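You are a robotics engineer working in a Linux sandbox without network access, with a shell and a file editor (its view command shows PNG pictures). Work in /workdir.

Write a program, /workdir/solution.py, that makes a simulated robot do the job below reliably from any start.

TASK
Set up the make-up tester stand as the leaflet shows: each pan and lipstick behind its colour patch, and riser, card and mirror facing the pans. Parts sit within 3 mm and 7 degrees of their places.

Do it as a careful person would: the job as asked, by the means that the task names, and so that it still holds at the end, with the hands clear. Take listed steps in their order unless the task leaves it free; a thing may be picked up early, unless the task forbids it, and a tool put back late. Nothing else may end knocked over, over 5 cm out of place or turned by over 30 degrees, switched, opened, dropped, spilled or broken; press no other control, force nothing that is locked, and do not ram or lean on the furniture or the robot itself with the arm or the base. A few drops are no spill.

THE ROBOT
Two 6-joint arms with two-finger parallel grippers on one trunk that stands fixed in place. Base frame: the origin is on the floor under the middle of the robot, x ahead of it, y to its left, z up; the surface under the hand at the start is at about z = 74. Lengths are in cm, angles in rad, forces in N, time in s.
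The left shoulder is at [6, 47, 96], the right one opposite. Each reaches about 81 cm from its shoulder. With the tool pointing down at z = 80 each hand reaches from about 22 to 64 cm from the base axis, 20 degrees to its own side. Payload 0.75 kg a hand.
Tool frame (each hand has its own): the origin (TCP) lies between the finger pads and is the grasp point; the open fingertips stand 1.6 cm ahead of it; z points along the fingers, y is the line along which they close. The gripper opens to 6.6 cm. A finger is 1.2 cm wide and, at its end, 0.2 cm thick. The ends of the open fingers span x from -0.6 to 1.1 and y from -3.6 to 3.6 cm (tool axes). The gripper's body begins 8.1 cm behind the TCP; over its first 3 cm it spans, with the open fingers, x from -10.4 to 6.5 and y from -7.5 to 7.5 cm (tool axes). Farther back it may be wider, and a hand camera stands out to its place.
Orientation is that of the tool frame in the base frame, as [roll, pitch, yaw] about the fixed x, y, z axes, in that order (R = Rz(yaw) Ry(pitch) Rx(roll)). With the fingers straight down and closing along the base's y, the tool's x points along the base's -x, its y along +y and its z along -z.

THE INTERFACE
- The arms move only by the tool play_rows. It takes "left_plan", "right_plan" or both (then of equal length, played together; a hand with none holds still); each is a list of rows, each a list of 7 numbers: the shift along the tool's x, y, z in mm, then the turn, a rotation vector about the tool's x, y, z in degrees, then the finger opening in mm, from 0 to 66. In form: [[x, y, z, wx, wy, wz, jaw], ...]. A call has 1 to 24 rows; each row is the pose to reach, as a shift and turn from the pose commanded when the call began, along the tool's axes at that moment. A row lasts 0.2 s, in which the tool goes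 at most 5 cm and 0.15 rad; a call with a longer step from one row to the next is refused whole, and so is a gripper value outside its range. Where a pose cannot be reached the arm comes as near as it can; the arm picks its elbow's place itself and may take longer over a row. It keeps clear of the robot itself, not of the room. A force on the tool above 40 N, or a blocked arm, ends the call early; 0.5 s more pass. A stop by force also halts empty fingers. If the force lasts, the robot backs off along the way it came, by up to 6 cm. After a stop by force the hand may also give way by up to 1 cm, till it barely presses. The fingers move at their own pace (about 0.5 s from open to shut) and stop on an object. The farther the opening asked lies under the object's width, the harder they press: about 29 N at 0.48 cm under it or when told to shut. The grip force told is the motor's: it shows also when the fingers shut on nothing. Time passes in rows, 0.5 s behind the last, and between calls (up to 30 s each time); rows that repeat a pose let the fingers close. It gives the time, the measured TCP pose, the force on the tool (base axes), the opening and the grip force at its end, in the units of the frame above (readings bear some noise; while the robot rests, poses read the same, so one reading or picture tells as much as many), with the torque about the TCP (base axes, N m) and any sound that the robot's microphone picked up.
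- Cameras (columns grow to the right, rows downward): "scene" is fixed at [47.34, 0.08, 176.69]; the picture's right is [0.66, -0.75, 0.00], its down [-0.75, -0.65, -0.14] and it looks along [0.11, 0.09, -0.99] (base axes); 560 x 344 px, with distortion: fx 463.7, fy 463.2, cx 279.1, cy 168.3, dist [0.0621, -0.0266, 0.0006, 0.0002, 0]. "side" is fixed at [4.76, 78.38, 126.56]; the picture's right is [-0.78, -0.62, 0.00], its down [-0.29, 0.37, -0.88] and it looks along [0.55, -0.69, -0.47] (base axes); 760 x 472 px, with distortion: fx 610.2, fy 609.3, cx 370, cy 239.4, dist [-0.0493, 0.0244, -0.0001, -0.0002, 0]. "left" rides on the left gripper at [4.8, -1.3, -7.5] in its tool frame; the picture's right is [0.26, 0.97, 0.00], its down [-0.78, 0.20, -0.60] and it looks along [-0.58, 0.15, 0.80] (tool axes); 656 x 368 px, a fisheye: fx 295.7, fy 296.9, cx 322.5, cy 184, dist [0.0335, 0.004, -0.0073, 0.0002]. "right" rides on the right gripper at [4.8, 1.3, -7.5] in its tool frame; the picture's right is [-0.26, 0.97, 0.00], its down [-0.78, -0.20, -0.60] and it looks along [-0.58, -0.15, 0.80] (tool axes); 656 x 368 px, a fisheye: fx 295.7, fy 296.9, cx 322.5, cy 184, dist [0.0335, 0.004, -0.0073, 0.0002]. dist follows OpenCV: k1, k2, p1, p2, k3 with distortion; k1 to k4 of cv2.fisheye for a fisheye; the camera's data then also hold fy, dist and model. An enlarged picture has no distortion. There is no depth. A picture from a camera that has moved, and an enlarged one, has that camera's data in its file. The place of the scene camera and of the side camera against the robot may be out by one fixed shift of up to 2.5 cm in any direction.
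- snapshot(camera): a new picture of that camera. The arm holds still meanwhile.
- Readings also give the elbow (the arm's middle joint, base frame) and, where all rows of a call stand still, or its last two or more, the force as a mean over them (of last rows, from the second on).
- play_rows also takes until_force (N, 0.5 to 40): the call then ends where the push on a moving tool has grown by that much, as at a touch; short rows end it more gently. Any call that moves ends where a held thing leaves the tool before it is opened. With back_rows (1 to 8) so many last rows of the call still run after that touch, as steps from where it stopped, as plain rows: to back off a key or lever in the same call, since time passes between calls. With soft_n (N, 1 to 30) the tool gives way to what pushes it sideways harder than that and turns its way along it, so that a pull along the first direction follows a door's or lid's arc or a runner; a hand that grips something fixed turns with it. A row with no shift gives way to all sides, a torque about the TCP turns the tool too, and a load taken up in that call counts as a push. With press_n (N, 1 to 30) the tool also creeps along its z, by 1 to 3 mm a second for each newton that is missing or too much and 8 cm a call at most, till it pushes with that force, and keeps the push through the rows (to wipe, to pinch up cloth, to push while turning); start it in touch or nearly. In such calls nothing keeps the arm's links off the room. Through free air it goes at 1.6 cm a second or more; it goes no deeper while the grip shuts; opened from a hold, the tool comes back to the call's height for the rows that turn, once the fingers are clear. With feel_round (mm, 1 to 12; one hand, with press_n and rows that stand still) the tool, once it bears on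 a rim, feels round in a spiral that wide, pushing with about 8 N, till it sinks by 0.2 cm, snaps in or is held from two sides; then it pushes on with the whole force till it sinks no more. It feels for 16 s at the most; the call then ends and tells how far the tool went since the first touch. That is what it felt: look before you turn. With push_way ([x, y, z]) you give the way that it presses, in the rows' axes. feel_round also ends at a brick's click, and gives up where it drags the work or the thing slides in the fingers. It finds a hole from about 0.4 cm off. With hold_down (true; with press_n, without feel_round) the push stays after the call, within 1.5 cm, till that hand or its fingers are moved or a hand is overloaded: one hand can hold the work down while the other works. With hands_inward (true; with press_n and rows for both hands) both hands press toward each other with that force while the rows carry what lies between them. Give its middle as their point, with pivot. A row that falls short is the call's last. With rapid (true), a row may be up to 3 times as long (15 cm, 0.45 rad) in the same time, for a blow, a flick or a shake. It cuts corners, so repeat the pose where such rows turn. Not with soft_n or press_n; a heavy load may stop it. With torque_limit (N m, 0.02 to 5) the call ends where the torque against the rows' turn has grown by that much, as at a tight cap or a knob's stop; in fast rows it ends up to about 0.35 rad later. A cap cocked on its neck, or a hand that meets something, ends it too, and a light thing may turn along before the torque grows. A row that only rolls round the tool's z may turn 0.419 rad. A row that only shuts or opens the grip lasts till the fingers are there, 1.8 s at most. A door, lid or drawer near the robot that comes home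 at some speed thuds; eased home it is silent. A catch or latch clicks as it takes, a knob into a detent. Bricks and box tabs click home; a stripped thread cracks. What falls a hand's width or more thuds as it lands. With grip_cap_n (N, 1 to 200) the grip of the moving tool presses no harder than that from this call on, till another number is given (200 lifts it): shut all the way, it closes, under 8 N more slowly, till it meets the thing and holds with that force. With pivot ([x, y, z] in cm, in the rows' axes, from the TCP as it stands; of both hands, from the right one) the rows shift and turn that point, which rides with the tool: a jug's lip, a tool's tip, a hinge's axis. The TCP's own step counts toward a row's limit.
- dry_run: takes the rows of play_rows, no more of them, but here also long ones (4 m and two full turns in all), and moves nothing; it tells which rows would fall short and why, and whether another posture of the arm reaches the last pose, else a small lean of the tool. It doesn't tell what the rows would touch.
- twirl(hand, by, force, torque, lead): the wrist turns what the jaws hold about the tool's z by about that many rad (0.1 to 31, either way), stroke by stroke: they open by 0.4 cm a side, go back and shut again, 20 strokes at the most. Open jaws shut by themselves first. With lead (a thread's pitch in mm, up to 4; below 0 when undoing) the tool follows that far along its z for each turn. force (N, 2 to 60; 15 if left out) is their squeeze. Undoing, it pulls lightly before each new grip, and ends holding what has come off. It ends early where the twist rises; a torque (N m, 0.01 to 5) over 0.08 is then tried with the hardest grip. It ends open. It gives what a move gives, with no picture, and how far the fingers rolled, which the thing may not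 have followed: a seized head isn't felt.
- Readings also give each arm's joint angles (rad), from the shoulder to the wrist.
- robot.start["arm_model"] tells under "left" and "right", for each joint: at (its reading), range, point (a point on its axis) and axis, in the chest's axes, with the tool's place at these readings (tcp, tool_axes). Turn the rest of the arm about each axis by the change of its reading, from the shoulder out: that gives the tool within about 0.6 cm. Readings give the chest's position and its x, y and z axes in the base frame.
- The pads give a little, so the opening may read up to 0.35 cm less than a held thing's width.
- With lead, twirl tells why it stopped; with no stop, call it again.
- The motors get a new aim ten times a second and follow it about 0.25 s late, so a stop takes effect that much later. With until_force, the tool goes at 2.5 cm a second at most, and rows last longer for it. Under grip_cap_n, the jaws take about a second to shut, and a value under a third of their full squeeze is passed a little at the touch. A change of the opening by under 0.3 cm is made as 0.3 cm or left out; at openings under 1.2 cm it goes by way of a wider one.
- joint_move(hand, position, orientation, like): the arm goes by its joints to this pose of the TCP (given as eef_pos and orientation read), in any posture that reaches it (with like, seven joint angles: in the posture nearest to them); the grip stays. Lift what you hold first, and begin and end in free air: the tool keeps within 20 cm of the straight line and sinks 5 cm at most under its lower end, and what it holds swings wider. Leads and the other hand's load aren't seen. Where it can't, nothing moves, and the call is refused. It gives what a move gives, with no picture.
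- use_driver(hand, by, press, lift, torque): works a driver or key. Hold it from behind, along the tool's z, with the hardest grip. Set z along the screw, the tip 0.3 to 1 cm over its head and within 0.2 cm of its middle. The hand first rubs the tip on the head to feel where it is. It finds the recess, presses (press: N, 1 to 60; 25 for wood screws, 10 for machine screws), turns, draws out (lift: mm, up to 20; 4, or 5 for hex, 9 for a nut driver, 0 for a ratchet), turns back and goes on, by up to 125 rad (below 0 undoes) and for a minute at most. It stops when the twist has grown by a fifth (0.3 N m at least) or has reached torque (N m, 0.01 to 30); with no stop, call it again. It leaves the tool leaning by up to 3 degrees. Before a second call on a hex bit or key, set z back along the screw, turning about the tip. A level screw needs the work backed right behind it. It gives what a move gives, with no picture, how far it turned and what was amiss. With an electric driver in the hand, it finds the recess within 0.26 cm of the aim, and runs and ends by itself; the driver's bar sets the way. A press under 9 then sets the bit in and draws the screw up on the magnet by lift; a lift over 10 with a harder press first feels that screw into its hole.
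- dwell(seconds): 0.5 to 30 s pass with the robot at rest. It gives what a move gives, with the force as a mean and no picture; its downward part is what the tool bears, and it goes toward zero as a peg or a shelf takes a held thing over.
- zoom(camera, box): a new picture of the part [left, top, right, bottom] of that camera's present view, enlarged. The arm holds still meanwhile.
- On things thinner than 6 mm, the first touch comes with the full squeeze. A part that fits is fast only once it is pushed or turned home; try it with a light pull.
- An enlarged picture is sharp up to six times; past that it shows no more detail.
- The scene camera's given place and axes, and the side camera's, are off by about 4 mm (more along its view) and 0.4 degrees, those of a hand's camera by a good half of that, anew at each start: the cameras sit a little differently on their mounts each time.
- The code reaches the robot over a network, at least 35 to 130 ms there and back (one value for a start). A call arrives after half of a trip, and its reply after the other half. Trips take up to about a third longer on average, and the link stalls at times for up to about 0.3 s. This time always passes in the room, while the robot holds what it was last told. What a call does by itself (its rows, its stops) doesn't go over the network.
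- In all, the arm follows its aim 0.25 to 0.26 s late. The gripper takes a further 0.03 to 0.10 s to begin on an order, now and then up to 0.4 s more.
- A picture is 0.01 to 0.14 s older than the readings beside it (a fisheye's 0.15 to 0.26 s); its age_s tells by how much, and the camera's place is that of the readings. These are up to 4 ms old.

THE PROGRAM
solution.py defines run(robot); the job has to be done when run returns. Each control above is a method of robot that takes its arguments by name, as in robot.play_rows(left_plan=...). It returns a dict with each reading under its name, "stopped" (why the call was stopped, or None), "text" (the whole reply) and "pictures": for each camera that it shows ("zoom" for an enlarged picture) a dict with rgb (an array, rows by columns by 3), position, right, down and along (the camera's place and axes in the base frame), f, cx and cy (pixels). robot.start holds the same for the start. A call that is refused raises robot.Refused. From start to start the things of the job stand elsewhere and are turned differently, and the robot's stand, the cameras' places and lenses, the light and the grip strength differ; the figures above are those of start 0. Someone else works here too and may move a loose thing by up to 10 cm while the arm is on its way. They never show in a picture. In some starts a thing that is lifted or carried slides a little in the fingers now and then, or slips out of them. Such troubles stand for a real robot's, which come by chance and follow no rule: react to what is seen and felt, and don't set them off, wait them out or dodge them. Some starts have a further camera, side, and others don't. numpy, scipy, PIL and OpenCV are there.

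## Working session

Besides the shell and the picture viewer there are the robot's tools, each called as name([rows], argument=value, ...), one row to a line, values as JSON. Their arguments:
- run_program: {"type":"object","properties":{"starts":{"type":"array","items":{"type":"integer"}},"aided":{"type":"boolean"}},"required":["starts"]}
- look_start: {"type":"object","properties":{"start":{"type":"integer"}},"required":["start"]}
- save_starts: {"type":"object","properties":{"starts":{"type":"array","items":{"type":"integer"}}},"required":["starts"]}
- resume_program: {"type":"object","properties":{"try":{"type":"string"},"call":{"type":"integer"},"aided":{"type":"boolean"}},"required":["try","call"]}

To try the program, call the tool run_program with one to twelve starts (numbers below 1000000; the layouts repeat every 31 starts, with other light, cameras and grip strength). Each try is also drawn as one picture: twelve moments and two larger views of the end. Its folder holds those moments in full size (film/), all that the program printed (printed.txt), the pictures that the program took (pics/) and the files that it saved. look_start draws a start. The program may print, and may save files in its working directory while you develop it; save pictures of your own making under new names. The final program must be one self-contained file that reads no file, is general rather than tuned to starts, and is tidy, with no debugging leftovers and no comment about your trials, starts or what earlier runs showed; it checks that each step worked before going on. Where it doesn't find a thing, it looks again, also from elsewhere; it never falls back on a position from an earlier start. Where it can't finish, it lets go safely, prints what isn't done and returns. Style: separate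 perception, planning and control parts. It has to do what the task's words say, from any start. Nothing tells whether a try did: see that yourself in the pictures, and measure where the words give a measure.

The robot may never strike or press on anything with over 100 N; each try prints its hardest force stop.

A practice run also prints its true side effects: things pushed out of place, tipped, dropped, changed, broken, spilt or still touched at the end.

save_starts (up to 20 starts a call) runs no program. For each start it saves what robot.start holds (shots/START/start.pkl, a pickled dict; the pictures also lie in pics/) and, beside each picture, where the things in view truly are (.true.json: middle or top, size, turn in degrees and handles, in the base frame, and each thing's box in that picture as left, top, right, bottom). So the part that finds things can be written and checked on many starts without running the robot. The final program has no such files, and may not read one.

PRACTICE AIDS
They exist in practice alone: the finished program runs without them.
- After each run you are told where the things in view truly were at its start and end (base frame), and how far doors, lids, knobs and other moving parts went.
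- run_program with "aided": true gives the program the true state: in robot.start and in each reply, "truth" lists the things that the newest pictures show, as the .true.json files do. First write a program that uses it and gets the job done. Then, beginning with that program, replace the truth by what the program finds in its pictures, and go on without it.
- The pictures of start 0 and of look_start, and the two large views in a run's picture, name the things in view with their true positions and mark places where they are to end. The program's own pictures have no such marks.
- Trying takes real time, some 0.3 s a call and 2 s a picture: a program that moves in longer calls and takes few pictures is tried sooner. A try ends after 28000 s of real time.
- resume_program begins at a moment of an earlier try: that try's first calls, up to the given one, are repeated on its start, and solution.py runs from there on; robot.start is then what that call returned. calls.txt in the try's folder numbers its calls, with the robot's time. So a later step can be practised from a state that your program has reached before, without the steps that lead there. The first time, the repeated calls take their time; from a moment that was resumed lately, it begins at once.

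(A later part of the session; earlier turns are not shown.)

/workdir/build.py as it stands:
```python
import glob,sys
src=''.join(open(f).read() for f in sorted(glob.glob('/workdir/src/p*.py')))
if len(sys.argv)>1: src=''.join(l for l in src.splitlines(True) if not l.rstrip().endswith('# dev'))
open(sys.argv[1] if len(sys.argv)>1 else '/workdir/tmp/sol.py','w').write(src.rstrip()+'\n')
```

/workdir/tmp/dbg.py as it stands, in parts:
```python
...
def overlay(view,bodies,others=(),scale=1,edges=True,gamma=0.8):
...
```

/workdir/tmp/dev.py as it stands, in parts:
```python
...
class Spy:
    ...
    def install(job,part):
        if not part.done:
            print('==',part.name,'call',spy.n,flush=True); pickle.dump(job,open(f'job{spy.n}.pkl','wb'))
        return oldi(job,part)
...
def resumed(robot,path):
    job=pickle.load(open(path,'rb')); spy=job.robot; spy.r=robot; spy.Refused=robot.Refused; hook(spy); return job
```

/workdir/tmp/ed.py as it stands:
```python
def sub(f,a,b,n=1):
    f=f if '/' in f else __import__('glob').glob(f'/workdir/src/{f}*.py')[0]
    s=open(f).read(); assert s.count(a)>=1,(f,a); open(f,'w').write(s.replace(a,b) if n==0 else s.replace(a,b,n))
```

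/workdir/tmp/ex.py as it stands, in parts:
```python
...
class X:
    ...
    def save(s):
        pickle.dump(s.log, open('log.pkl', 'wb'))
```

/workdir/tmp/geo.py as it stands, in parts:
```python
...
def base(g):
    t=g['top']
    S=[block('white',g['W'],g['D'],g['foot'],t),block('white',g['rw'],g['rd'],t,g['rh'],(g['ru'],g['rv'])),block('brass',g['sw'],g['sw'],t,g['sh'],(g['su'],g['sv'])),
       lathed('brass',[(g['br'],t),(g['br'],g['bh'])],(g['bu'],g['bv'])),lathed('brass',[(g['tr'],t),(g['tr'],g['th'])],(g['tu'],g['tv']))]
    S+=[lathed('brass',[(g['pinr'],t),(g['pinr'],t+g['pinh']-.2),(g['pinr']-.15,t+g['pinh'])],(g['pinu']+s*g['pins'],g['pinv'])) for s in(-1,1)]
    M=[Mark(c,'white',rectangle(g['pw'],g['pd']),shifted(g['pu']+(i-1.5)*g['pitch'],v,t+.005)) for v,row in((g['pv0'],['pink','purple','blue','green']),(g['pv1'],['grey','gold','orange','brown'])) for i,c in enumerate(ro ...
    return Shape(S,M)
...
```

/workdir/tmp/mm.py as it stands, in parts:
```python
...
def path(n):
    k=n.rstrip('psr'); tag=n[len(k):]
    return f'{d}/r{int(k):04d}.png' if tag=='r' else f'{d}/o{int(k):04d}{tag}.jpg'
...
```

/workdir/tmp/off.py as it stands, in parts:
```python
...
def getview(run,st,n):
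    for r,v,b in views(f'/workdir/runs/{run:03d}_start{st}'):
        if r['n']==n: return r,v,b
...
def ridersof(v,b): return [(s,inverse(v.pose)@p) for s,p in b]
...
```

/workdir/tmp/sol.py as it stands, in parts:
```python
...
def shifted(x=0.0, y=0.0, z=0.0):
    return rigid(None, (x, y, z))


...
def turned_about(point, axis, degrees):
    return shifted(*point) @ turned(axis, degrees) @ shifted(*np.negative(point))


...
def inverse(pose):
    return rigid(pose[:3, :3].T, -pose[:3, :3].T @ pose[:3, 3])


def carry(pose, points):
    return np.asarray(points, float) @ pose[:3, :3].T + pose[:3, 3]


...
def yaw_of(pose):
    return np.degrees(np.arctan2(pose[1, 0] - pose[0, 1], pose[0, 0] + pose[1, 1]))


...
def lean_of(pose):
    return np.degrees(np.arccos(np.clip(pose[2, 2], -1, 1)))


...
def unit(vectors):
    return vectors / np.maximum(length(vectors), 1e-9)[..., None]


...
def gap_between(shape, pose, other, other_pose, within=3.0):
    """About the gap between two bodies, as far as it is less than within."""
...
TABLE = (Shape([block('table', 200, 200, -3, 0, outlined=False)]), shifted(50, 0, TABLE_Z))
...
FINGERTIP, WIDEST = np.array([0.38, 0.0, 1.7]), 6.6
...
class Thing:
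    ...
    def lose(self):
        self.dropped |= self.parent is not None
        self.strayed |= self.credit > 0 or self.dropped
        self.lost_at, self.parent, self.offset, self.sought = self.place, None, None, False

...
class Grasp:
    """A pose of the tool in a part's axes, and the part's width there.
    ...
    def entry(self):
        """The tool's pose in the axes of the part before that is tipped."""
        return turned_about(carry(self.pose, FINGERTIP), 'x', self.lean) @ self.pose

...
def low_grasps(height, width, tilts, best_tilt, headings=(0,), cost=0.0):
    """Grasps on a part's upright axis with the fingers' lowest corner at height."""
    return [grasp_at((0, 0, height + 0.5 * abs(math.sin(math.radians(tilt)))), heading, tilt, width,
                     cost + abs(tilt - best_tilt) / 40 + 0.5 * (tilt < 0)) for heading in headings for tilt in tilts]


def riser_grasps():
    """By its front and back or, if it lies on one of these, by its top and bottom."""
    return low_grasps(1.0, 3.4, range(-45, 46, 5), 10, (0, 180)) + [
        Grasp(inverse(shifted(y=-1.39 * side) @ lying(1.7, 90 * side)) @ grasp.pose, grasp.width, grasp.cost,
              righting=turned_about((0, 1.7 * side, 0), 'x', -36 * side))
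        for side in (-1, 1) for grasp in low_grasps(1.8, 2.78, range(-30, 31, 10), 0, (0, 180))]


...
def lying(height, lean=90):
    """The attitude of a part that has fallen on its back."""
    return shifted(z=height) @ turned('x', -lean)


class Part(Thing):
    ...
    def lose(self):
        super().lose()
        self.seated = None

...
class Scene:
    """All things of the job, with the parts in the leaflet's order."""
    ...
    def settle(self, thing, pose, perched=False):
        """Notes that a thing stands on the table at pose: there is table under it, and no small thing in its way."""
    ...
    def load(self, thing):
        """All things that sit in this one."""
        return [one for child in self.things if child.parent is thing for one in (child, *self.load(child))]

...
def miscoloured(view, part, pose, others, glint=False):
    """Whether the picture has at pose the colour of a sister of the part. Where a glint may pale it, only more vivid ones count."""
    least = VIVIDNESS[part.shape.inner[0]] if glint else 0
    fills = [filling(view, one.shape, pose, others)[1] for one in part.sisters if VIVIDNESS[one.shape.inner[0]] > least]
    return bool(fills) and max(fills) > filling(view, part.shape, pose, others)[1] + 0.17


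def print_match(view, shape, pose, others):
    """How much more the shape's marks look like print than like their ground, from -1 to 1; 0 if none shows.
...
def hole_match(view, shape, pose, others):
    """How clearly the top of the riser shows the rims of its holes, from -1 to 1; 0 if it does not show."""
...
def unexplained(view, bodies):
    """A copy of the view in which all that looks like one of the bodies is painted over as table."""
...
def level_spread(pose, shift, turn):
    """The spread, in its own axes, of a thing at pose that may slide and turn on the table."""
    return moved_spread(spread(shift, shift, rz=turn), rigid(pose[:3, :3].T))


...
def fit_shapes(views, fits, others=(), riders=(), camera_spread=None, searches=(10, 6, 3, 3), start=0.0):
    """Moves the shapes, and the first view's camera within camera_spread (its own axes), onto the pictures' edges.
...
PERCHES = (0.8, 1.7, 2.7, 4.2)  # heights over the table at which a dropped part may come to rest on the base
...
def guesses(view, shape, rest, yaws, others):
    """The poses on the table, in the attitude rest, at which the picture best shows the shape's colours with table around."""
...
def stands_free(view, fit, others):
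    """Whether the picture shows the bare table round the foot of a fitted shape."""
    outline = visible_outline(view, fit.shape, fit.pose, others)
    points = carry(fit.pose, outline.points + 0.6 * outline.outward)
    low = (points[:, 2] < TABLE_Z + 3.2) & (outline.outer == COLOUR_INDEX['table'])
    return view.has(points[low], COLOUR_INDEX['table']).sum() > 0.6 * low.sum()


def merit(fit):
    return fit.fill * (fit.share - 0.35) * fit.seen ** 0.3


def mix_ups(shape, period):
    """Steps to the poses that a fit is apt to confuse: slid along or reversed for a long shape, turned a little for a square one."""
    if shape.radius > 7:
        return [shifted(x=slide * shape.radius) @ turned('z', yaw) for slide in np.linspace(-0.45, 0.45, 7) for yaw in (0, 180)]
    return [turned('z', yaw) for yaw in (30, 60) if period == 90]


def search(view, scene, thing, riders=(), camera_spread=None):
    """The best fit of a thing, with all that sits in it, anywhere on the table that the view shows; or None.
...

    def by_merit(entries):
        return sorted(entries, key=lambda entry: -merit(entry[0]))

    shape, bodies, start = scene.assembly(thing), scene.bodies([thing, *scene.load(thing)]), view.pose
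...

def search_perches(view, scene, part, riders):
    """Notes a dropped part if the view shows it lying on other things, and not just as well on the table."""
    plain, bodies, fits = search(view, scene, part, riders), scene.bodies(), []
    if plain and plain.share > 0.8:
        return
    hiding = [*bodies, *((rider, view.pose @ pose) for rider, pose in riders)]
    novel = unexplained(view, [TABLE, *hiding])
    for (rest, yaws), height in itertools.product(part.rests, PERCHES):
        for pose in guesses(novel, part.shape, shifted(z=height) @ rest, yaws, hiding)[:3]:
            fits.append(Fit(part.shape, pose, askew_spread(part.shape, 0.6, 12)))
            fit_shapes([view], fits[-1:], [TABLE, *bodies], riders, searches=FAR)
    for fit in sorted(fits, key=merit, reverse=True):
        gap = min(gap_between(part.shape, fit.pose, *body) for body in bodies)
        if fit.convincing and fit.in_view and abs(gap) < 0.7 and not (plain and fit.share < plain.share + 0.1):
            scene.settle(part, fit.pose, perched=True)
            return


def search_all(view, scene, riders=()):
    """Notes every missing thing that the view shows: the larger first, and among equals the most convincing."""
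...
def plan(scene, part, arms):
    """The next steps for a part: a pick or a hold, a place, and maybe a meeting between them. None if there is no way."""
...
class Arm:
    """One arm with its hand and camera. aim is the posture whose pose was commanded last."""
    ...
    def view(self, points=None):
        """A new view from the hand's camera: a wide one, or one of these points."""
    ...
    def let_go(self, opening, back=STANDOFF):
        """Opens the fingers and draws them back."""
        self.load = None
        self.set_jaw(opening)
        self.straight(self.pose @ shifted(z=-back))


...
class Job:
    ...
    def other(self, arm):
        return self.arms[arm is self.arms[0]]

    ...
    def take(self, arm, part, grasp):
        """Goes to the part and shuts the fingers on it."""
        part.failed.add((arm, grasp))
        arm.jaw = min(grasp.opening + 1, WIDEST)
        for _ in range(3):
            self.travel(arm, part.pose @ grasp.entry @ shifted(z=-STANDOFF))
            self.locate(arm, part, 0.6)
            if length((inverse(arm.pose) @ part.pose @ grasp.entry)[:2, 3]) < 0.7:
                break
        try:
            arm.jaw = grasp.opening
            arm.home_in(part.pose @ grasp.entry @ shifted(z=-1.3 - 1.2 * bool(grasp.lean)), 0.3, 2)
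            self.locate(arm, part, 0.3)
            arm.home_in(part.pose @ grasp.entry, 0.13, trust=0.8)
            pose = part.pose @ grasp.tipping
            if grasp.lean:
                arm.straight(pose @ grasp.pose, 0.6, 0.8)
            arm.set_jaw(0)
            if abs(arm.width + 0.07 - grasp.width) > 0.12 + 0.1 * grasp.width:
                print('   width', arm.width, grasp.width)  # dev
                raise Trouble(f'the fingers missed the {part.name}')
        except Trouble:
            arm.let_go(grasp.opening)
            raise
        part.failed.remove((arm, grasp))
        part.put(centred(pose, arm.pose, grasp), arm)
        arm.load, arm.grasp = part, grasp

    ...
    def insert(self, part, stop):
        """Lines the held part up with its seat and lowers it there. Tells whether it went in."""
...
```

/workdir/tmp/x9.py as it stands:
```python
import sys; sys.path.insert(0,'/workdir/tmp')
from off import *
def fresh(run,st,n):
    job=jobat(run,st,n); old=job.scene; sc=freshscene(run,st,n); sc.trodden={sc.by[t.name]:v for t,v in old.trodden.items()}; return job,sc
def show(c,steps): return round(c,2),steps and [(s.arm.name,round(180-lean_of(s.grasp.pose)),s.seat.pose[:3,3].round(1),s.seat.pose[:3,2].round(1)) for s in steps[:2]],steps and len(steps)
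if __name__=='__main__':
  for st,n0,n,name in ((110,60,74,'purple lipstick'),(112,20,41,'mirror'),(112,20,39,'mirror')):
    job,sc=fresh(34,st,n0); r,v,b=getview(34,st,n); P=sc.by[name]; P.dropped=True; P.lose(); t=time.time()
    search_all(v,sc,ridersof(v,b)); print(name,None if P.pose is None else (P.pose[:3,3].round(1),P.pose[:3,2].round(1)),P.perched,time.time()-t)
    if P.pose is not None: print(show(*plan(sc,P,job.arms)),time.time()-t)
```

View /workdir/tmp/m.png

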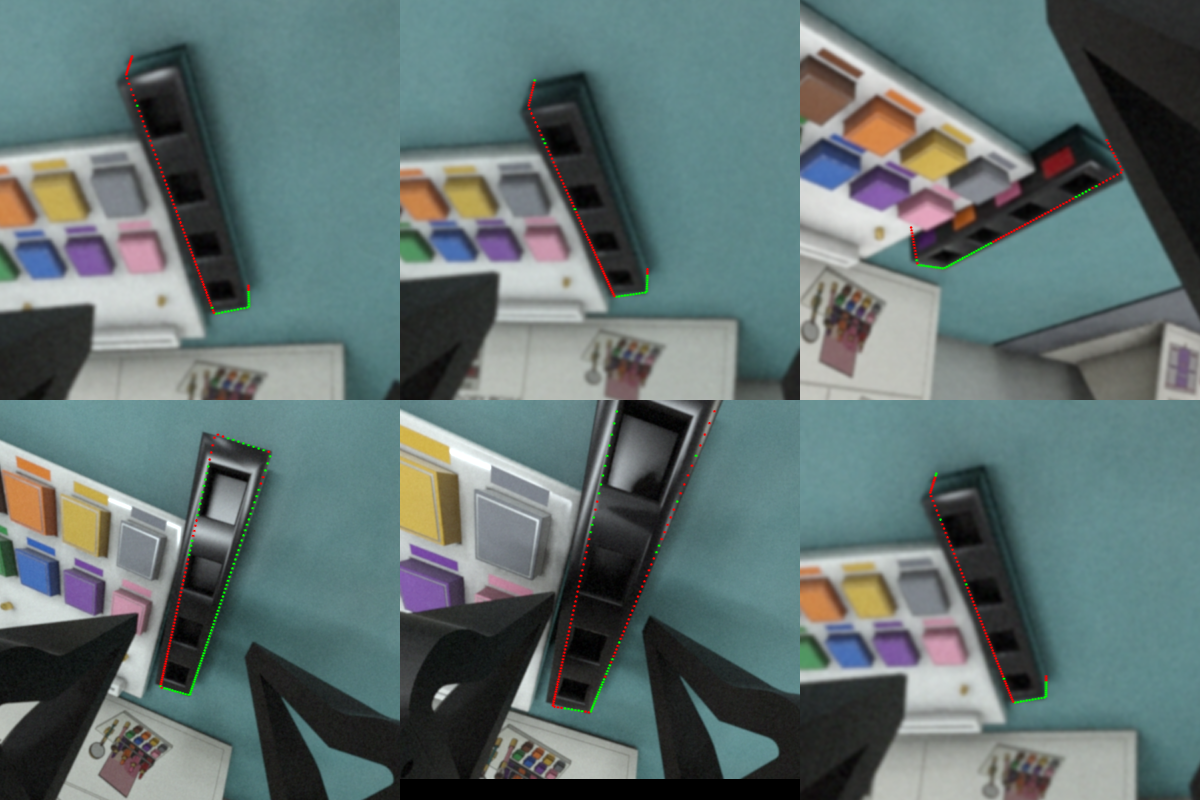

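```bash
cd /workdir && cat > tmp/t.py <<'EOF'
import sys,glob; sys.path.insert(0,'/workdir/tmp')
from x9 import *
for run,st,n0,ns in ((35,130,365,(334,336,340,355)),):
  for n in ns:
    job,sc=fresh(run,st,n0); r,v,b=getview(run,st,n); P=sc.riser; P.dropped=True; P.lose(); P.strayed=True
    bodies=sc.bodies(); print(n)
    for k,rest in enumerate(P.rests):
        fs=[]
        for pose in guesses(v,P.shape,*rest,bodies+b):
            f=Fit(P.shape,pose,level_spread(pose,1.5,15)); fit_shapes([v],[f],[TABLE,*bodies],ridersof(v,b),searches=FAR); fs.append(f)
        for f in sorted(fs,key=merit)[-2:]:
            print('  ',k,carry(f.pose,P.shape.middle).round(1),f.pose[:3,0].round(2),f'share {f.share:.2f} fill {f.fill:.2f} merit {merit(f):.2f} hole {hole_match(v,P.shape,f.pose,bodies+b):.2f} print {print_match(v,P.shape,f.pose,bodies+b):.2f}',stands_free(v,f,[TABLE,*bodies,*b]),round(gap_between(P.shape,f.pose,sc.base.shape,sc.base.pose),2))
EOF
python3 tmp/t.py; grep -i "riser" runs/035_start130/printed.txt | head -3 | cut -c1-200
```

```text
334
   0 [51.7 27.4 75.4] [1.   0.03 0.  ] share 0.65 fill 0.96 merit 1.38 hole 1.00 print 0.00 True 0.23
   0 [51.7 27.4 75.4] [1.   0.03 0.  ] share 0.65 fill 0.96 merit 1.38 hole 1.00 print 0.00 True 0.24
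   1 [51.8 27.3 75.7] [1.   0.08 0.  ] share 0.44 fill 0.73 merit 0.34 hole -0.23 print -0.92 True 0.33
   1 [51.8 27.3 75.7] [-1.   -0.08  0.  ] share 0.45 fill 0.86 merit 0.45 hole 0.00 print -0.87 True 0.33
   2 [51.8 27.3 75.7] [-1.   -0.08 -0.  ] share 0.70 fill 1.00 merit 1.66 hole -0.23 print 0.00 True 0.32
   2 [51.8 27.3 75.7] [-1.   -0.08 -0.  ] share 0.70 fill 1.00 merit 1.66 hole -0.23 print 0.00 True 0.33
336
   0 [51.8 27.6 75.4] [1.   0.09 0.  ] share 0.67 fill 0.94 merit 1.45 hole 0.97 print 0.00 True 0.18
   0 [51.8 27.6 75.4] [1.   0.09 0.  ] share 0.67 fill 0.94 merit 1.45 hole 0.97 print 0.00 True 0.18
   1 [51.2 27.4 75.7] [ 1.    0.04 -0.  ] share 0.35 fill 0.79 merit 0.02 hole -0.50 print -0.92 True 0.59
   1 [53.3 27.6 75.7] [-1.   -0.04 -0.  ] share 0.35 fill 0.87 merit 0.02 hole 0.00 print -0.69 True 0.62
   2 [51.1 27.5 75.7] [ 1.    0.04 -0.  ] share 0.55 fill 0.98 merit 0.93 hole 0.00 print 0.00 True 0.64
   2 [54.3 27.6 75.7] [ 1.    0.04 -0.  ] share 0.56 fill 0.93 merit 0.93 hole 0.00 print 0.00 True 0.66
340
   0 [46.  46.8 75.4] [0.22 0.98 0.  ] share 0.92 fill 1.00 merit 1.70 hole 0.00 print 0.00 True 3.0
   0 [51.8 27.6 75.4] [1.   0.09 0.  ] share 0.91 fill 0.87 merit 2.42 hole 1.00 print 0.76 True 0.16
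   1 [50.7 26.6 75.7] [1.   0.09 0.  ] share 0.40 fill 0.62 merit 0.15 hole 0.00 print -0.84 True -0.36
   1 [51.  26.6 75.7] [1.   0.08 0.  ] share 0.42 fill 0.64 merit 0.21 hole 0.00 print -0.84 True -0.36
   2 [46.2 46.6 75.7] [ 0.21  0.98 -0.  ] share 0.91 fill 1.00 merit 1.62 hole 0.00 print 0.00 True 3.0
   2 [45.3 42.5 75.7] [ 0.22  0.97 -0.  ] share 0.92 fill 1.00 merit 1.85 hole 0.00 print 0.00 True 3.0
355
   0 [51.8 27.3 75.4] [1.   0.04 0.  ] share 0.57 fill 0.97 merit 0.99 hole 1.00 print 0.00 True 0.14
   0 [51.8 27.3 75.4] [1.   0.04 0.  ] share 0.57 fill 0.97 merit 1.02 hole 1.00 print 0.00 True 0.15
   1 [53.3 27.5 75.7] [ 1.    0.06 -0.  ] share 0.40 fill 0.78 merit 0.23 hole -0.36 print -0.75 True 0.42
   1 [51.4 27.3 75.7] [-1.   -0.05 -0.  ] share 0.41 fill 0.85 merit 0.28 hole 0.00 print -0.91 True 0.45
   2 [51.8 27.3 75.7] [-1.   -0.06  0.  ] share 0.62 fill 0.99 merit 1.29 hole -0.41 print 0.00 True 0.35
   2 [51.6 27.3 75.7] [1.   0.06 0.  ] share 0.65 fill 0.99 merit 1.42 hole 0.00 print 0.00 True 0.37
580 calls 2027s cpu 346 {'zoom': 465, 'nzoom': 202, 'play_rows': 1032, 'nplay_rows': 378} Trouble: the riser did not go in. | Trouble: the riser slipped out of the fingers. | Trouble: the fingers miss
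```

```bash
cd /workdir && cat > tmp/e.py <<'EOF'
from ed import sub
sub('p35','''    def by_merit(entries):
        return sorted(entries, key=lambda entry: -merit(entry[0]))
''','''    def worth(fit):
        """The riser looks much alike on each of its long faces, but for its holes."""
        return merit(fit) + (hole_match(view, thing.shape, fit.pose, hiding) if thing is scene.riser else 0)

    def by_merit(entries):
        return sorted(entries, key=lambda entry: -worth(entry[0]))
''')
sub('p25','''    """By its front and back or, if it lies on one of these, by its top and bottom."""
    return low_grasps(1.0, 3.4, range(-45, 46, 5), 10, (0, 180)) + [
        Grasp(inverse(shifted(y=-1.39 * side) @ lying(1.7, 90 * side)) @ grasp.pose, grasp.width, grasp.cost,
              righting=turned_about((0, 1.7 * side, 0), 'x', -36 * side))
        for side in (-1, 1) for grasp in low_grasps(1.8, 2.78, range(-30, 31, 10), 0, (0, 180))]
''','''    """By its front and back, high up and toward an end where it is cramped; if it has toppled, by its top and bottom."""
    cramped = [replace(grasp, pose=shifted(x=x) @ grasp.pose, cost=grasp.cost + 3 + abs(x) / 4)
               for x in (-4, 0, 4) for grasp in low_grasps(1.8, 3.4, range(-30, 31, 10), 0, (0, 180))]
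    toppled = [replace(grasp, pose=inverse(shifted(y=-1.39 * side) @ lying(1.7, 90 * side)) @ grasp.pose,
                       righting=turned_about((0, 1.7 * side, 0), 'x', -36 * side))
               for side in (-1, 1) for grasp in low_grasps(1.8, 2.78, range(-30, 31, 10), 0, (0, 180))]
    return low_grasps(1.0, 3.4, range(-45, 46, 5), 10, (0, 180)) + cramped + toppled
''')
sub('p70','''        except Trouble:
            arm.let_go(grasp.opening)
            raise
''','''        except Trouble:
            arm.let_go(grasp.opening)
            if part.strayed and part.parent is None:
                part.lose()
            raise
''')
EOF
(cd tmp && python3 e.py) && python3 build.py && cat > tmp/t.py <<'EOF'
import sys,glob; sys.path.insert(0,'/workdir/tmp')
from x9 import *
for n in (334,336,340,355):
    job,sc=fresh(35,130,365); r,v,b=getview(35,130,n); P=sc.riser; P.dropped=True; P.lose(); P.strayed=True; t=time.time()
    search_all(v,sc,ridersof(v,b)); print(n,None if P.pose is None else (P.pose[:3,3].round(1),P.pose[:3,2].round(1),round(yaw_of(P.pose))),P.perched,round(time.time()-t,1))
    if P.pose is not None:
        c,steps=plan(sc,P,job.arms); print('   ',show(c,steps),steps and carry(steps[0].grasp.pose,FINGERTIP).round(1),round(time.time()-t,1))
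EOF
python3 tmp/t.py; sed -n '/== mirror/,/== big/p' runs/035_start122/log.txt | grep -v "sunk\|miss \[" | cut -c1-150 | head -70
```

```text
334 (array([51.6, 27.7, 75.6]), array([0.2, 0.1, 1. ]), -3) True 6.3
    (np.float64(1.09), [('left', 20, array([51.6, 27.7, 75.6]), array([0.2, 0.1, 1. ])), ('left', 20, array([59.2, 16.9, 75.6]), array([0., 0., 1.]))], 2) [0.  0.  1.2] 6.4
336 (array([51.6, 26.5, 77.1]), array([-0.1,  1. , -0.2]), 179) True 6.6
    (np.float64(1.34), [('left', 90, array([51.6, 26.5, 77.1]), array([-0.1,  1. , -0.2])), ('left', 90, array([51.5, 28.7, 75. ]), array([ 0. , -0.6,  0.8]))], 2) [0.  0.1 1.4] 6.8
340 (array([51.8, 27.6, 74. ]), array([0., 0., 1.]), 5) False 4.1
    (np.float64(5.33), [('left', 20, array([51.8, 27.6, 74. ]), array([0., 0., 1.])), ('left', 20, array([59.2, 16.9, 75.6]), array([0., 0., 1.]))], 2) [0. 0. 2.] 5.5
355 (array([51.5, 26.4, 77.3]), array([-0.1,  1. , -0.1]), 178) True 7.0
    (np.float64(1.34), [('left', 90, array([51.5, 26.4, 77.3]), array([-0.1,  1. , -0.1])), ('left', 90, array([51.5, 28.7, 75. ]), array([ 0. , -0.6,  0.8]))], 2) [0.  0.1 1.4] 7.3
== mirror call 413
mirror cost 2.94 [('right', 45, 0.0, 0.65), ('left', 63, 0.0, 0.8)] 3
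  look 417 r 0.07cm 0.1d base:0.8/0.8/450 2.4s
  look 419 r 0.02cm 0.1d base:0.9/0.8/393 3.3s
  look 424 r 0.24cm 0.2d base:0.7/0.8/476 2.7s
  part [424] 0.85/0.51/47 [-0.1  -0.05  0.1 ] [-0.4  0.4 -0.1]
  look 426 l 0.10cm 0.3d base:0.9/0.8/376 2.0s
  part [426] 0.72/0.87/279 [0.12 0.17 0.07] [ 0.5 -0.5  1.6]
  look 428 l 0.06cm 0.2d base:0.9/0.8/292 3.8s
  part [428] 0.71/0.92/179 [ 0.03 -0.11  0.04] [ 0.5  0.2 -0.3]
Trouble: the fingers missed the mirror.
mirror cost 1.9 [('right', 45, 0, 0.65), ('left', 63, 0.0, 0.8)] 3
  look 436 r 0.05cm 0.1d base:0.7/0.8/504 1.7s
  part [436] 0.81/0.52/47 [-0.04 -0.05 -0.08] [-0.4 -0.3 -0. ]
  look 438 l 0.05cm 0.2d base:0.8/0.8/442 1.1s
  part [438] 0.79/0.91/255 [ 0.    0.08 -0.29] [0.4 0.1 1.4]
  look 440 l 0.04cm 0.0d base:0.9/0.9/364 0.9s
  part [440] 0.73/0.87/195 [ 0.02 -0.11 -0.03] [-0.  -0.  -0.5]
Trouble: the fingers missed the mirror.
mirror cost 2.0 [('right', 45, 0, 0.65), ('left', 70, 0.0, 0.8)] 3
  look 448 r 0.02cm 0.1d base:0.7/0.8/483 1.5s
  part [448] 0.81/0.49/48 [-0.18 -0.05  0.21] [-0.3  0.7 -0. ]
  look 450 l 0.06cm 0.1d base:1.0/0.8/217 1.4s
  part [450] 0.75/0.91/264 [0.03 0.21 0.47] [0.1 0.1 1.5]
  look 452 l 0.03cm 0.1d base:0.9/0.8/191 3.3s
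  part [452] 0.75/0.89/260 [-0.01  0.05  0.08] [0.4 0.1 0.5]
  look 454 l 0.05cm 0.2d base:0.9/0.8/161 0.9s
  part [454] 0.71/0.88/216 [ 0.   -0.03  0.13] [ 0.7  0.1 -1.5]
Trouble: the fingers missed the mirror.
mirror cost 2.11 [('right', 44, 0, 0.65), ('left', 70, 0.0, 0.8)] 3
  look 462 r 0.06cm 0.1d base:0.7/0.8/501 1.9s
  part [462] 0.60/0.53/43 [-0.08  0.02 -0.12] [-0.1  0.1  0.8]
  look 464 l 0.08cm 0.2d base:0.9/0.8/297 2.4s
  part [464] 0.74/0.87/255 [ 0.21  0.05 -0.6 ] [-0.  -0.9  0.8]
  look 466 l 0.04cm 0.1d base:0.9/0.8/224 1.0s
  part [466] 0.70/0.85/247 [ 0.02 -0.12  0.01] [-0.1  0.  -0.1]
Trouble: the fingers missed the mirror.
mirror cost 2.51 [('right', 45, 0, 0.65), ('left', 77, 0.0, 0.8)] 3
  look 473 r 0.03cm 0.1d base:0.7/0.8/489 2.3s
  part [473] 0.81/0.52/47 [-0.19 -0.06  0.12] [-0.4  0.5 -0. ]
  look 476 l 0.02cm 0.2d base:0.9/0.8/115 1.4s
  part [476] 0.71/0.90/257 [ 0.27 -0.14  0.1 ] [-0.5 -0.4  1.8]
  look 478 l 0.06cm 0.1d base:0.7/0.9/75 0.8s
  part [478] 0.85/0.90/245 [0.02 0.13 0.1 ] [1.1 0.1 0. ]
Trouble: the fingers missed the mirror.
mirror cost 2.63 [('right', 45, 0, 0.65), ('left', 77, 0.0, 0.8)] 3
  look 486 r 0.02cm 0.0d base:0.7/0.8/498 2.6s
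  part [486] 0.86/0.51/44 [-0.17 -0.07 -0.04] [-0.6  0.3  0.3]
  look 489 l 0.03cm 0.1d base:0.8/0.8/122 1.3s
  part [489] 0.73/0.85/264 [ 0.22 -0.05 -0.45] [-0.2 -0.6  1.5]
  look 491 l 0.04cm 0.1d base:0.7/0.9/81 1.0s
  part [491] 0.70/0.81/218 [ 0.05 -0.04 -0.05] [ 0.2 -0.1 -0.3]
Trouble: the fingers missed the mirror.
mirror cost 2.9 [('right', 45, 0, 0.65), ('left', 60, 0.0, 0.8)] 3
  look 500 r 0.01cm 0.1d base:0.7/0.8/486 1.3s
  part [500] 0.78/0.51/49 [-0.42 -0.07  0.28] [-0.4  0.9  0.1]
  look 503 l 0.08cm 0.2d base:0.8/0.8/254 4.0s
  part [503] 0.64/0.95/245 [0.18 0.17 0.63] [ 0.9 -0.5 -0.9]
  look 505 l 0.04cm 0.0d base:1.0/0.8/186 3.5s
  part [505] 0.64/0.91/240 [-0.01  0.03  0.1 ] [0.1 0.2 0.5]
  look 507 l 0.03cm 0.1d base:0.9/0.8/124 1.5s
  part [507] 0.52/0.89/245 [ 0.02 -0.04  0.1 ] [0.3 0.1 0.1]
  look 515 l 0.10cm 0.1d base:0.9/0.0/43 2.7s
  look 516 r 0.15cm 0.2d base:0.7/0.8/287 1.2s
  part [515, 516] 0.67/0.89/415 [-0.03  0.04  0.11] [ 0.2  0.3 -0. ]
  look 520 l 0.06cm 0.2d base:0.7/0.0/50 2.2s
  look 521 r 0.05cm 0.1d base:0.6/0.8/297 3.2s
  part [520, 521] 0.63/0.84/416 [-0.05 -0.04  0.01] [-0.2  0.4  0.3]
  look 524 l 0.08cm 0.1d base:0.9/0.9/53 0.6s
  look 525 r 0.04cm 0.0d base:0.7/0.8/283 redL:0.3/0.2/31 2.6s
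```

```bash
cd /workdir && cat > tmp/e.py <<'EOF'
from ed import sub
sub('p35','''    def worth(fit):
        """The riser looks much alike on each of its long faces, but for its holes."""
        return merit(fit) + (hole_match(view, thing.shape, fit.pose, hiding) if thing is scene.riser else 0)

    def by_merit(entries):
        return sorted(entries, key=lambda entry: -worth(entry[0]))
''','''    def by_merit(entries):
        return sorted(entries, key=lambda entry: -worth(view, scene, thing, entry[0], hiding))
''')
sub('p35','''def mix_ups(''','''def worth(view, scene, thing, fit, others):
    """The merit of a thing's fit. The riser looks much alike on each of its long faces, but for its holes."""
    return merit(fit) + (hole_match(view, thing.shape, fit.pose, others) if thing is scene.riser else 0)


def mix_ups(''')
sub('p35','''    for fit in sorted(fits, key=merit, reverse=True):
        gap = min(gap_between(part.shape, fit.pose, *body) for body in bodies)
        if fit.convincing and fit.in_view and abs(gap) < 0.7 and not (plain and fit.share < plain.share + 0.1):
            scene.settle(part, fit.pose, perched=True)
            return
''','''    fits = [fit for fit in fits if fit.convincing and fit.in_view and not miscoloured(view, part, fit.pose, hiding)
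            and abs(min(gap_between(part.shape, fit.pose, *body) for body in bodies)) < 0.7]
    best = max(fits + [plain] * bool(plain), default=None,
               key=lambda fit: worth(view, scene, part, fit, hiding) + 0.6 * (fit is plain))
    if best:
        scene.settle(part, best.pose, perched=best is not plain)
''')
sub('p35','''    """Notes a dropped part if the view shows it lying on other things, and not just as well on the table."""
    plain, bodies, fits = search(view, scene, part, riders), scene.bodies(), []
    if plain and plain.share > 0.8:
        return
    hiding = [*bodies, *((rider, view.pose @ pose) for rider, pose in riders)]
    novel = unexplained(view, [TABLE, *hiding])
    for (rest, yaws), height in itertools.product(part.rests, PERCHES):
''','''    """Notes a dropped part if the view shows it on the table or, clearly better, lying on other things."""
    plain, bodies, fits = search(view, scene, part, riders), scene.bodies(), []
    hiding = [*bodies, *((rider, view.pose @ pose) for rider, pose in riders)]
    novel = unexplained(view, [TABLE, *hiding])
    for (rest, yaws), height in () if plain and plain.share > 0.8 else itertools.product(part.rests, PERCHES):
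''')
sub('p35','def search_perches(','def search_dropped(')
sub('p35','            search_perches(view','            search_dropped(view')
EOF
(cd tmp && python3 e.py) && python3 build.py && python3 tmp/t.py && python3 tmp/x9.py; cat > tmp/t2.py <<'EOF'
import sys,glob; sys.path.insert(0,'/workdir/tmp')
from off import *
S={t.name:t for t in Scene().things}
L=load('/workdir/runs/035_start122/looks.pkl'); P={r['ns'][0]:r['pose'] for r in L if 'part' in r}
ims=[]
for n in (424,426,428,436,505,507):
    r,v,b=getview(35,122,n)
    ims.append(cv2.resize(overlay(v,[(S['mirror'].shape,P[n]),b[1]],[TABLE]),(440,440),interpolation=cv2.INTER_AREA))
    print(n,(inverse(r['tool'])@P[n])[:3].round(2).tolist())
Image.fromarray(np.vstack([np.hstack(ims[i:i+3]) for i in range(0,len(ims),3)])).save('tmp/m.png')
EOF
python3 tmp/t2.py; grep -n "" runs/035_start122/calls.txt | sed -n '428,434p' | cut -c1-250
```

```text
334 (array([51.7, 27.4, 74. ]), array([0., 0., 1.]), 2) False 6.1
    (np.float64(5.49), [('left', 10, array([51.7, 27.4, 74. ]), array([0., 0., 1.])), ('left', 10, array([59.2, 16.9, 75.6]), array([0., 0., 1.]))], 2) [-4.   0.   1.9] 7.6
336 (array([51.8, 27.6, 74. ]), array([0., 0., 1.]), 5) False 6.9
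    (np.float64(5.34), [('left', 20, array([51.8, 27.6, 74. ]), array([0., 0., 1.])), ('left', 20, array([59.2, 16.9, 75.6]), array([0., 0., 1.]))], 2) [0. 0. 2.] 8.3
340 (array([51.8, 27.6, 74. ]), array([0., 0., 1.]), 5) False 2.4
    (np.float64(5.33), [('left', 20, array([51.8, 27.6, 74. ]), array([0., 0., 1.])), ('left', 20, array([59.2, 16.9, 75.6]), array([0., 0., 1.]))], 2) [0. 0. 2.] 3.8
355 (array([51.8, 27.3, 74. ]), array([0., 0., 1.]), 2) False 6.3
    (np.float64(5.64), [('left', 10, array([51.8, 27.3, 74. ]), array([0., 0., 1.])), ('left', 10, array([59.2, 16.9, 75.6]), array([0., 0., 1.]))], 2) [-4.   0.   1.9] 7.8
purple lipstick (array([41.4, 16.4, 74.9]), array([ 0.8, -0.6,  0. ])) False 0.8334627151489258
(np.float64(2.73), [('left', 70, array([41.4, 16.4, 74.9]), array([ 0.8, -0.6,  0. ])), ('left', 70, array([59.5, 12.5, 77. ]), array([0., 0., 1.]))], 2) 0.9230637550354004
mirror None False 25.14226460456848
mirror None False 24.09939932823181
424 [[-0.71, -0.01, 0.71, -6.44], [-0.0, 1.0, 0.01, -0.05], [-0.71, 0.0, -0.71, 9.3]]
426 [[-0.03, -0.46, -0.89, 5.38], [-1.0, 0.03, 0.01, 0.29], [0.02, 0.89, -0.46, 10.4]]
428 [[0.0, -0.46, -0.89, 5.73], [-1.0, -0.01, 0.0, -0.09], [-0.01, 0.89, -0.46, 5.83]]
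436 [[-0.7, -0.01, 0.71, -6.5], [-0.0, 1.0, 0.01, -0.05], [-0.71, 0.0, -0.7, 9.19]]
505 [[0.0, 0.5, 0.87, -3.8], [1.0, -0.01, 0.01, -0.09], [0.01, 0.87, -0.5, 10.13]]
507 [[0.01, 0.5, 0.86, -3.98], [1.0, -0.0, -0.0, 0.17], [0.0, 0.86, -0.5, 5.37]]
428:428 810.9 s zoom
429:429 813.7 s play_rows
430:430 815.1 s play_rows
431:431 816.5 s play_rows
432:432 817.9 s play_rows
433:433 820.1 s play_rows
434:434 825.8 s play_rows
```

View /workdir/tmp/m.png

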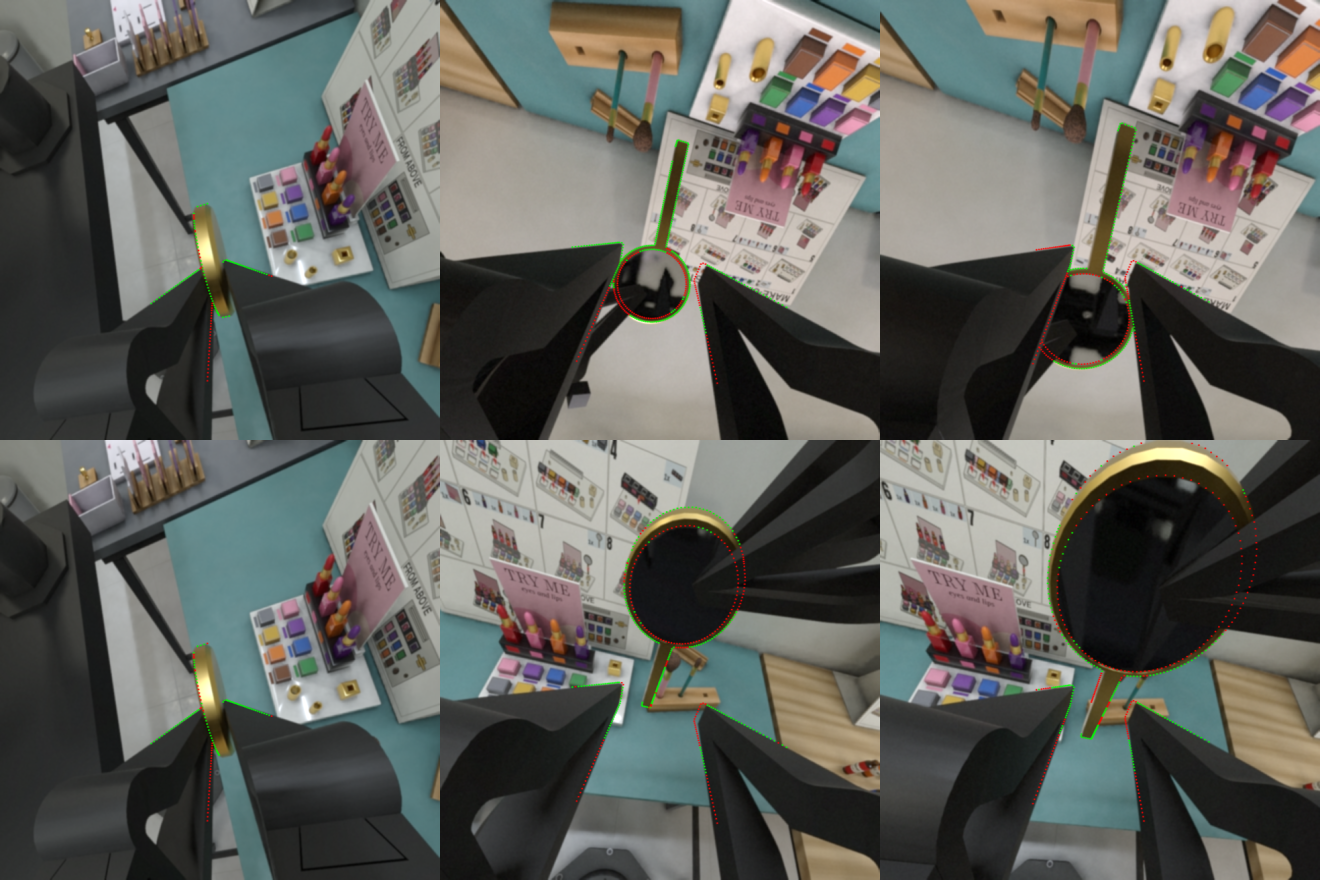

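```bash
cd /workdir && cat > tmp/t2.py <<'EOF'
import sys,glob; sys.path.insert(0,'/workdir/tmp')
from off import *
for name in ('mirror','slim brush','big brush'):
  out=[]
  for d in sorted(glob.glob('/workdir/runs/035*')+glob.glob('/workdir/runs/030*')+glob.glob('/workdir/runs/028*')):
    seen=set()
    for r in load(d+'/looks.pkl'):
        if r.get('load') and r['load'][0]==name and r['arm'] not in seen:
            seen.add(r['arm']); h=inverse(r['load'][1])@r['tool']; tip=carry(h,FINGERTIP)
            if tip[2]<8: out.append((int(abs(h[0,1])>0.7),round(180-lean_of(h)),r['width'],round(float(tip[:2]@unit(h[:2,2])),2),int(d.split('start')[1])))
  print(name,' '.join(f'{a}:{b}:{c}:{e}' for a,b,c,e,s in sorted(out)))
EOF
python3 tmp/t2.py
```

```text
mirror 0:42:0.72:-0.03 0:56:0.67:-0.05 0:56:0.68:-0.04 0:56:0.68:0.14 0:56:0.7:0.01 0:56:0.7:0.09 0:56:0.7:0.14 1:49:0.67:0.05 1:49:0.68:0.03 1:49:0.7:0.15 1:56:0.66:-0.06 1:56:0.67:0.08 1:56:0.68:-0.03 1:56:0.68:0.1 1:56:0.69:0.02 1:56:0.69:0.1 1:56:0.7:0.04 1:56:0.7:0.07 1:56:0.7:0.08 1:56:0.71:0.09 1:60:0.68:0.08 1:63:0.67:-0.06 1:63:0.68:-0.03 1:63:0.68:0.02 1:63:0.68:0.06 1:63:0.68:0.08 1:63:0.69:-0.04 1:63:0.69:-0.02 1:63:0.69:0.01 1:63:0.7:-0.09 1:63:0.7:-0.07 1:63:0.7:-0.04 1:63:0.7:-0.03 1:63:0.7:-0.03 1:63:0.7:0.03
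slim brush 0:42:0.53:-0.06 0:42:0.62:0.02 0:42:0.62:0.07 0:42:0.62:0.11 0:42:0.63:0.03 0:42:0.63:0.1 0:42:0.63:0.14 0:42:0.64:0.01 0:42:0.64:0.02 0:42:0.64:0.08 0:42:0.64:0.14 0:42:0.65:0.0 0:42:0.65:0.02 0:42:0.65:0.03 0:42:0.65:0.05 0:42:0.65:0.08 0:42:0.65:0.08 0:42:0.65:0.1 0:42:0.65:0.1 0:42:0.65:0.13 0:42:0.65:0.13 0:42:0.65:0.17 0:42:0.66:-0.06 0:42:0.66:0.02 0:42:0.66:0.02 0:42:0.66:0.02 0:42:0.66:0.05 0:42:0.66:0.23 0:42:0.67:-0.05 0:42:0.67:-0.02 0:42:0.67:-0.01 0:42:0.67:0.06 0:42:0.67:0.19 0:42:0.68:0.15 0:54:0.62:0.11 0:54:0.65:0.17
big brush 0:42:0.95:0.05 0:42:1.01:0.01 0:42:1.03:-0.04 0:42:1.03:0.02 0:42:1.03:0.03 0:42:1.03:0.09 0:42:1.04:-0.04 0:42:1.04:-0.04 0:42:1.04:0.05 0:42:1.04:0.05 0:42:1.04:0.05 0:42:1.04:0.12 0:42:1.04:0.12 0:42:1.04:0.13 0:42:1.04:0.15 0:42:1.05:-0.04 0:42:1.05:0.03 0:42:1.05:0.03 0:42:1.05:0.06 0:42:1.05:0.07 0:42:1.05:0.08 0:42:1.05:0.15 0:42:1.05:0.15 0:42:1.06:-0.04 0:42:1.06:0.05 0:42:1.06:0.1 0:42:1.06:0.12 0:48:0.93:-0.09 0:48:1.04:0.05 0:48:1.04:0.05 0:48:1.04:0.07 0:48:1.05:-0.02 0:48:1.05:0.03 0:54:1.03:0.04 0:54:1.06:0.15 0:54:1.07:0.17
```

```bash
cd /workdir && cat tmp/res.py tmp/res.json; cat > solution.py <<'EOF'
import sys; sys.path.insert(0,'/workdir/tmp')
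from dev import *
import traceback
def run(robot):
    out=sys.stdout; sys.stdout=open('log.txt','w',buffering=1)
    job=resumed(robot,'/workdir/runs/035_start122/job413.pkl')
    old=sol.Arm.set_jaw
    def set_jaw(arm,opening,**k):
        if opening==0 and job.other(arm).load: 
            arm.view(); job.other(arm).view(); print('before',job.robot.n,(inverse(job.other(arm).load.pose)@arm.pose@shifted(*FINGERTIP))[:3,3].round(2))
        old(arm,opening,**k); print('jaw',arm.name,opening,arm.width,job.robot.n)
        if opening==0 and job.other(arm).load: arm.view(); job.other(arm).view()
    sol.Arm.set_jaw=set_jaw; sol.ATTEMPTS=3
    try: job.install(job.scene.parts[14])
    except Exception: traceback.print_exc(file=sys.stdout)
    sys.stdout.close(); sys.stdout=out
EOF
```

```text
import sys; sys.path.insert(0,'/workdir/tmp')
from off import *
from x6 import upgraded
import traceback,json
def run(robot):
    out=sys.stdout; sys.stdout=open('log.txt','w',buffering=1); t0=time.time()
    cfg=json.load(open('/workdir/tmp/res.json')); R,S,N=cfg['run'],cfg['start'],cfg['call']
    job=upgraded(jobat(R,S,N)); old=job.scene; job.scene=sc=freshscene(R,S,N)
    sc.trodden={sc.by[t.name]:v for t,v in old.trodden.items()}
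    for o in old.things: sc.by[o.name].front_evidence=o.front_evidence
    spy=job.robot; spy.r=robot; spy.Refused=robot.Refused; spy.n=N; hook(spy)
    M=load(f'/workdir/runs/{R:03d}_start{S}/moves.pkl')
    for a in job.arms:
        m=[m for m in M if m['arm']==a.name and m['n']<=N][-1]; a.aim,a.joints,a.ways,a.width,a.jaw=m['aim'],m['end'],m['ways'],m['width'],m['width']
    for name in cfg['lost']: sc.by[name].dropped=True; sc.by[name].lose()
    try:
        for part in sc.parts:
            if part.name in cfg['parts']: job.install(part)
        job.inspect(); print('undone',[p.name for p in sc.parts if p.name in cfg['parts'] and not p.done])
    except Exception: traceback.print_exc(file=sys.stdout)
    sys.stdout.close(); sys.stdout=out
    L=open('log.txt').read().splitlines()
    print(f'{spy.n} calls {time.time()-t0:.0f}s',' | '.join([l.strip()[:90] for l in L if l.startswith('Trouble')][:8]+L[-1:]))
{"run":28,"start":82,"call":221,"lost":["riser"],"parts":["riser"]}
```

resume_program(try="035_start122", call=413)

```text
start 122: the program ran to its end; ended at 877 s after 61 calls; force stops 0; side effects: ts mirror is still touched; picture: runs/037_start122/film.png
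truly, at the start (base frame, cm): white tester base middle [56.2, 14.2, 76.1], turned -91.0 degrees; black lipstick riser middle [40.4, 16.9, 75.4], turned -80.0 degrees; blue eyeshadow pan middle [42.0, 33.0, 74.7], turned -47.0 degrees; grey eyeshadow pan middle [39.9, 38.7, 74.7], turned -71.0 degrees; brown eyeshadow pan middle [48.2, 29.7, 74.7], turned -65.0 degrees; pink eyeshadow pan middle [44.7, 39.4, 74.7], turned -84.0 degrees; orange eyeshadow pan middle [54.6, 30.9, 74.7], turned -102.0 degrees; green eyeshadow pan middle [55.7, 43.6, 74.7], turned 152.0 degrees; gold eyeshadow pan middle [54.5, 35.8, 74.7], turned -74.0 degrees; purple eyeshadow pan middle [59.7, 35.1, 74.7], turned -74.0 degrees; orange tester lipstick middle [42.3, -7.3, 77.7], turned -88.0 degrees; purple tester lipstick middle [40.2, -12.1, 77.7], turned -88.0 degrees; red tester lipstick middle [39.3, -1.1, 77.7], turned -69.0 degrees; pink tester lipstick middle [38.1, -7.9, 77.7], turned -79.0 degrees; big blusher brush middle [54.8, -4.0, 80.9], turned -75.0 degrees; slim eyeshadow brush middle [55.9, -8.3, 80.7], turned -75.0 degrees
truly, at the end (base frame, cm): white tester base middle [56.3, 14.2, 76.1], turned -91.0 degrees; black lipstick riser middle [59.8, 17.6, 77.0], turned -91.0 degrees; blue eyeshadow pan middle [55.2, 15.8, 75.8], turned -1.0 degrees; grey eyeshadow pan middle [50.8, 23.8, 75.8], turned 89.0 degrees; brown eyeshadow pan middle [50.6, 11.9, 75.8], turned 179.0 degrees; pink eyeshadow pan middle [55.3, 23.8, 75.8], turned 89.0 degrees; orange eyeshadow pan middle [50.7, 15.9, 75.8], turned -92.0 degrees; green eyeshadow pan middle [55.1, 11.7, 75.8], turned 179.0 degrees; gold eyeshadow pan middle [50.8, 19.9, 75.8], turned 179.0 degrees; purple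 eyeshadow pan middle [55.3, 19.7, 75.8], turned -91.0 degrees; orange tester lipstick middle [59.7, 15.7, 80.6], turned -1.0 degrees; purple tester lipstick middle [59.7, 11.7, 80.6], turned -1.0 degrees; red tester lipstick middle [60.0, 23.6, 80.6], turned -1.0 degrees; pink tester lipstick middle [59.9, 19.6, 80.6], turned -1.0 degrees; big blusher brush middle [54.8, -4.0, 80.9], turned -75.0 degrees; slim eyeshadow brush middle [55.9, -8.4, 80.7], turned -75.0 degrees
```

```bash
cd /workdir && grep -v "look" runs/037_start122/log.txt | cut -c1-150; ls runs/037_start122/r*.png | tr '\n' ' ' | sed 's/runs.037_start122.//g'; cat tmp/raw.py
```

```text
== mirror call 413
mirror cost 2.94 [('right', 45, 0.0, 0.65), ('left', 63, 0.0, 0.8)] 3
jaw right 0 0.68 423
  part [426] 0.90/0.51/48 [ 0.02 -0.06  0.08] [-0.4  0.2 -0.3]
  part [428] 0.73/0.90/283 [0.11 0.21 0.06] [ 0.5 -0.5  1.3]
  part [430] 0.72/0.88/175 [ 0.04 -0.11  0.05] [0.5 0.2 0.2]
before 435 [-0.02 -0.02  5.93]
jaw left 0 0.0 436
   width 0.0 0.8
jaw left 2.8 2.79 439
Trouble: the fingers missed the mirror.
mirror cost 1.93 [('right', 45, 0, 0.65), ('left', 63, 0.0, 0.8)] 3
  part [443] 0.81/0.50/47 [-0.04 -0.06 -0.08] [-0.5 -0.3  0.1]
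  part [445] 0.79/0.95/270 [ 0.03  0.1  -0.09] [0.2 0.1 1.2]
  part [447] 0.76/0.90/243 [ 0.03 -0.1   0.01] [0.3 0.  0. ]
before 450 [-0.02  0.02  5.  ]
jaw left 0 0.0 451
   width 0.0 0.8
jaw left 2.8 2.75 454
Trouble: the fingers missed the mirror.
mirror cost 2.03 [('right', 45, 0, 0.65), ('left', 70, 0.0, 0.8)] 3
  part [458] 0.61/0.49/44 [-0.22  0.01  0.05] [0.1 0.3 0.4]
  part [460] 0.72/0.89/267 [-2.01  0.14  0.23] [ 0.1 11.5  3.5]
  part [462] 0.71/0.92/275 [-0.01  0.09 -0.05] [0.7 0.1 0.3]
  part [464] 0.66/0.83/219 [ 0.06 -0.13  0.01] [ 0.1 -0.2 -3. ]
before 469 [0.01 0.07 6.03]
jaw left 0 0.0 470
   width 0.0 0.8
jaw left 2.8 2.79 473
Trouble: the fingers missed the mirror.
r0417.png r0419.png r0426.png r0428.png r0430.png r0434.png r0435.png r0437.png r0438.png r0443.png r0445.png r0447.png r0449.png r0450.png r0452.png r0453.png r0458.png r0460.png r0462.png r0464.png r0468.png r0469.png r0471.png r0472.png import sys; sys.path.insert(0,'/workdir/tmp')
from PIL import Image, ImageDraw
import glob
# raw.py RUN START n n sSTART n ...
run=int(sys.argv[1]); st=sys.argv[2]; ims=[]
for a in sys.argv[3:]:
    if a[0]=='s': st=a[1:]; continue
    im=Image.open(f'/workdir/runs/{run:03d}_start{st}/r{int(a):04d}.png').convert('RGB'); im.thumbnail((440,440)); ImageDraw.Draw(im).text((4,4),f'{st}:{a}',fill=(255,0,0)); ims.append(im)
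c=min(len(ims),3); rws=(len(ims)+c-1)//c; M=Image.new('RGB',(440*c,440*rws))
for i,im in enumerate(ims): M.paste(im,(440*(i%c),440*(i//c)))
M.save('/workdir/tmp/m.png')
```

```bash
cd /workdir && python3 tmp/raw.py 37 122 434 437 438 458 460 468
```

```text
(no output)
```

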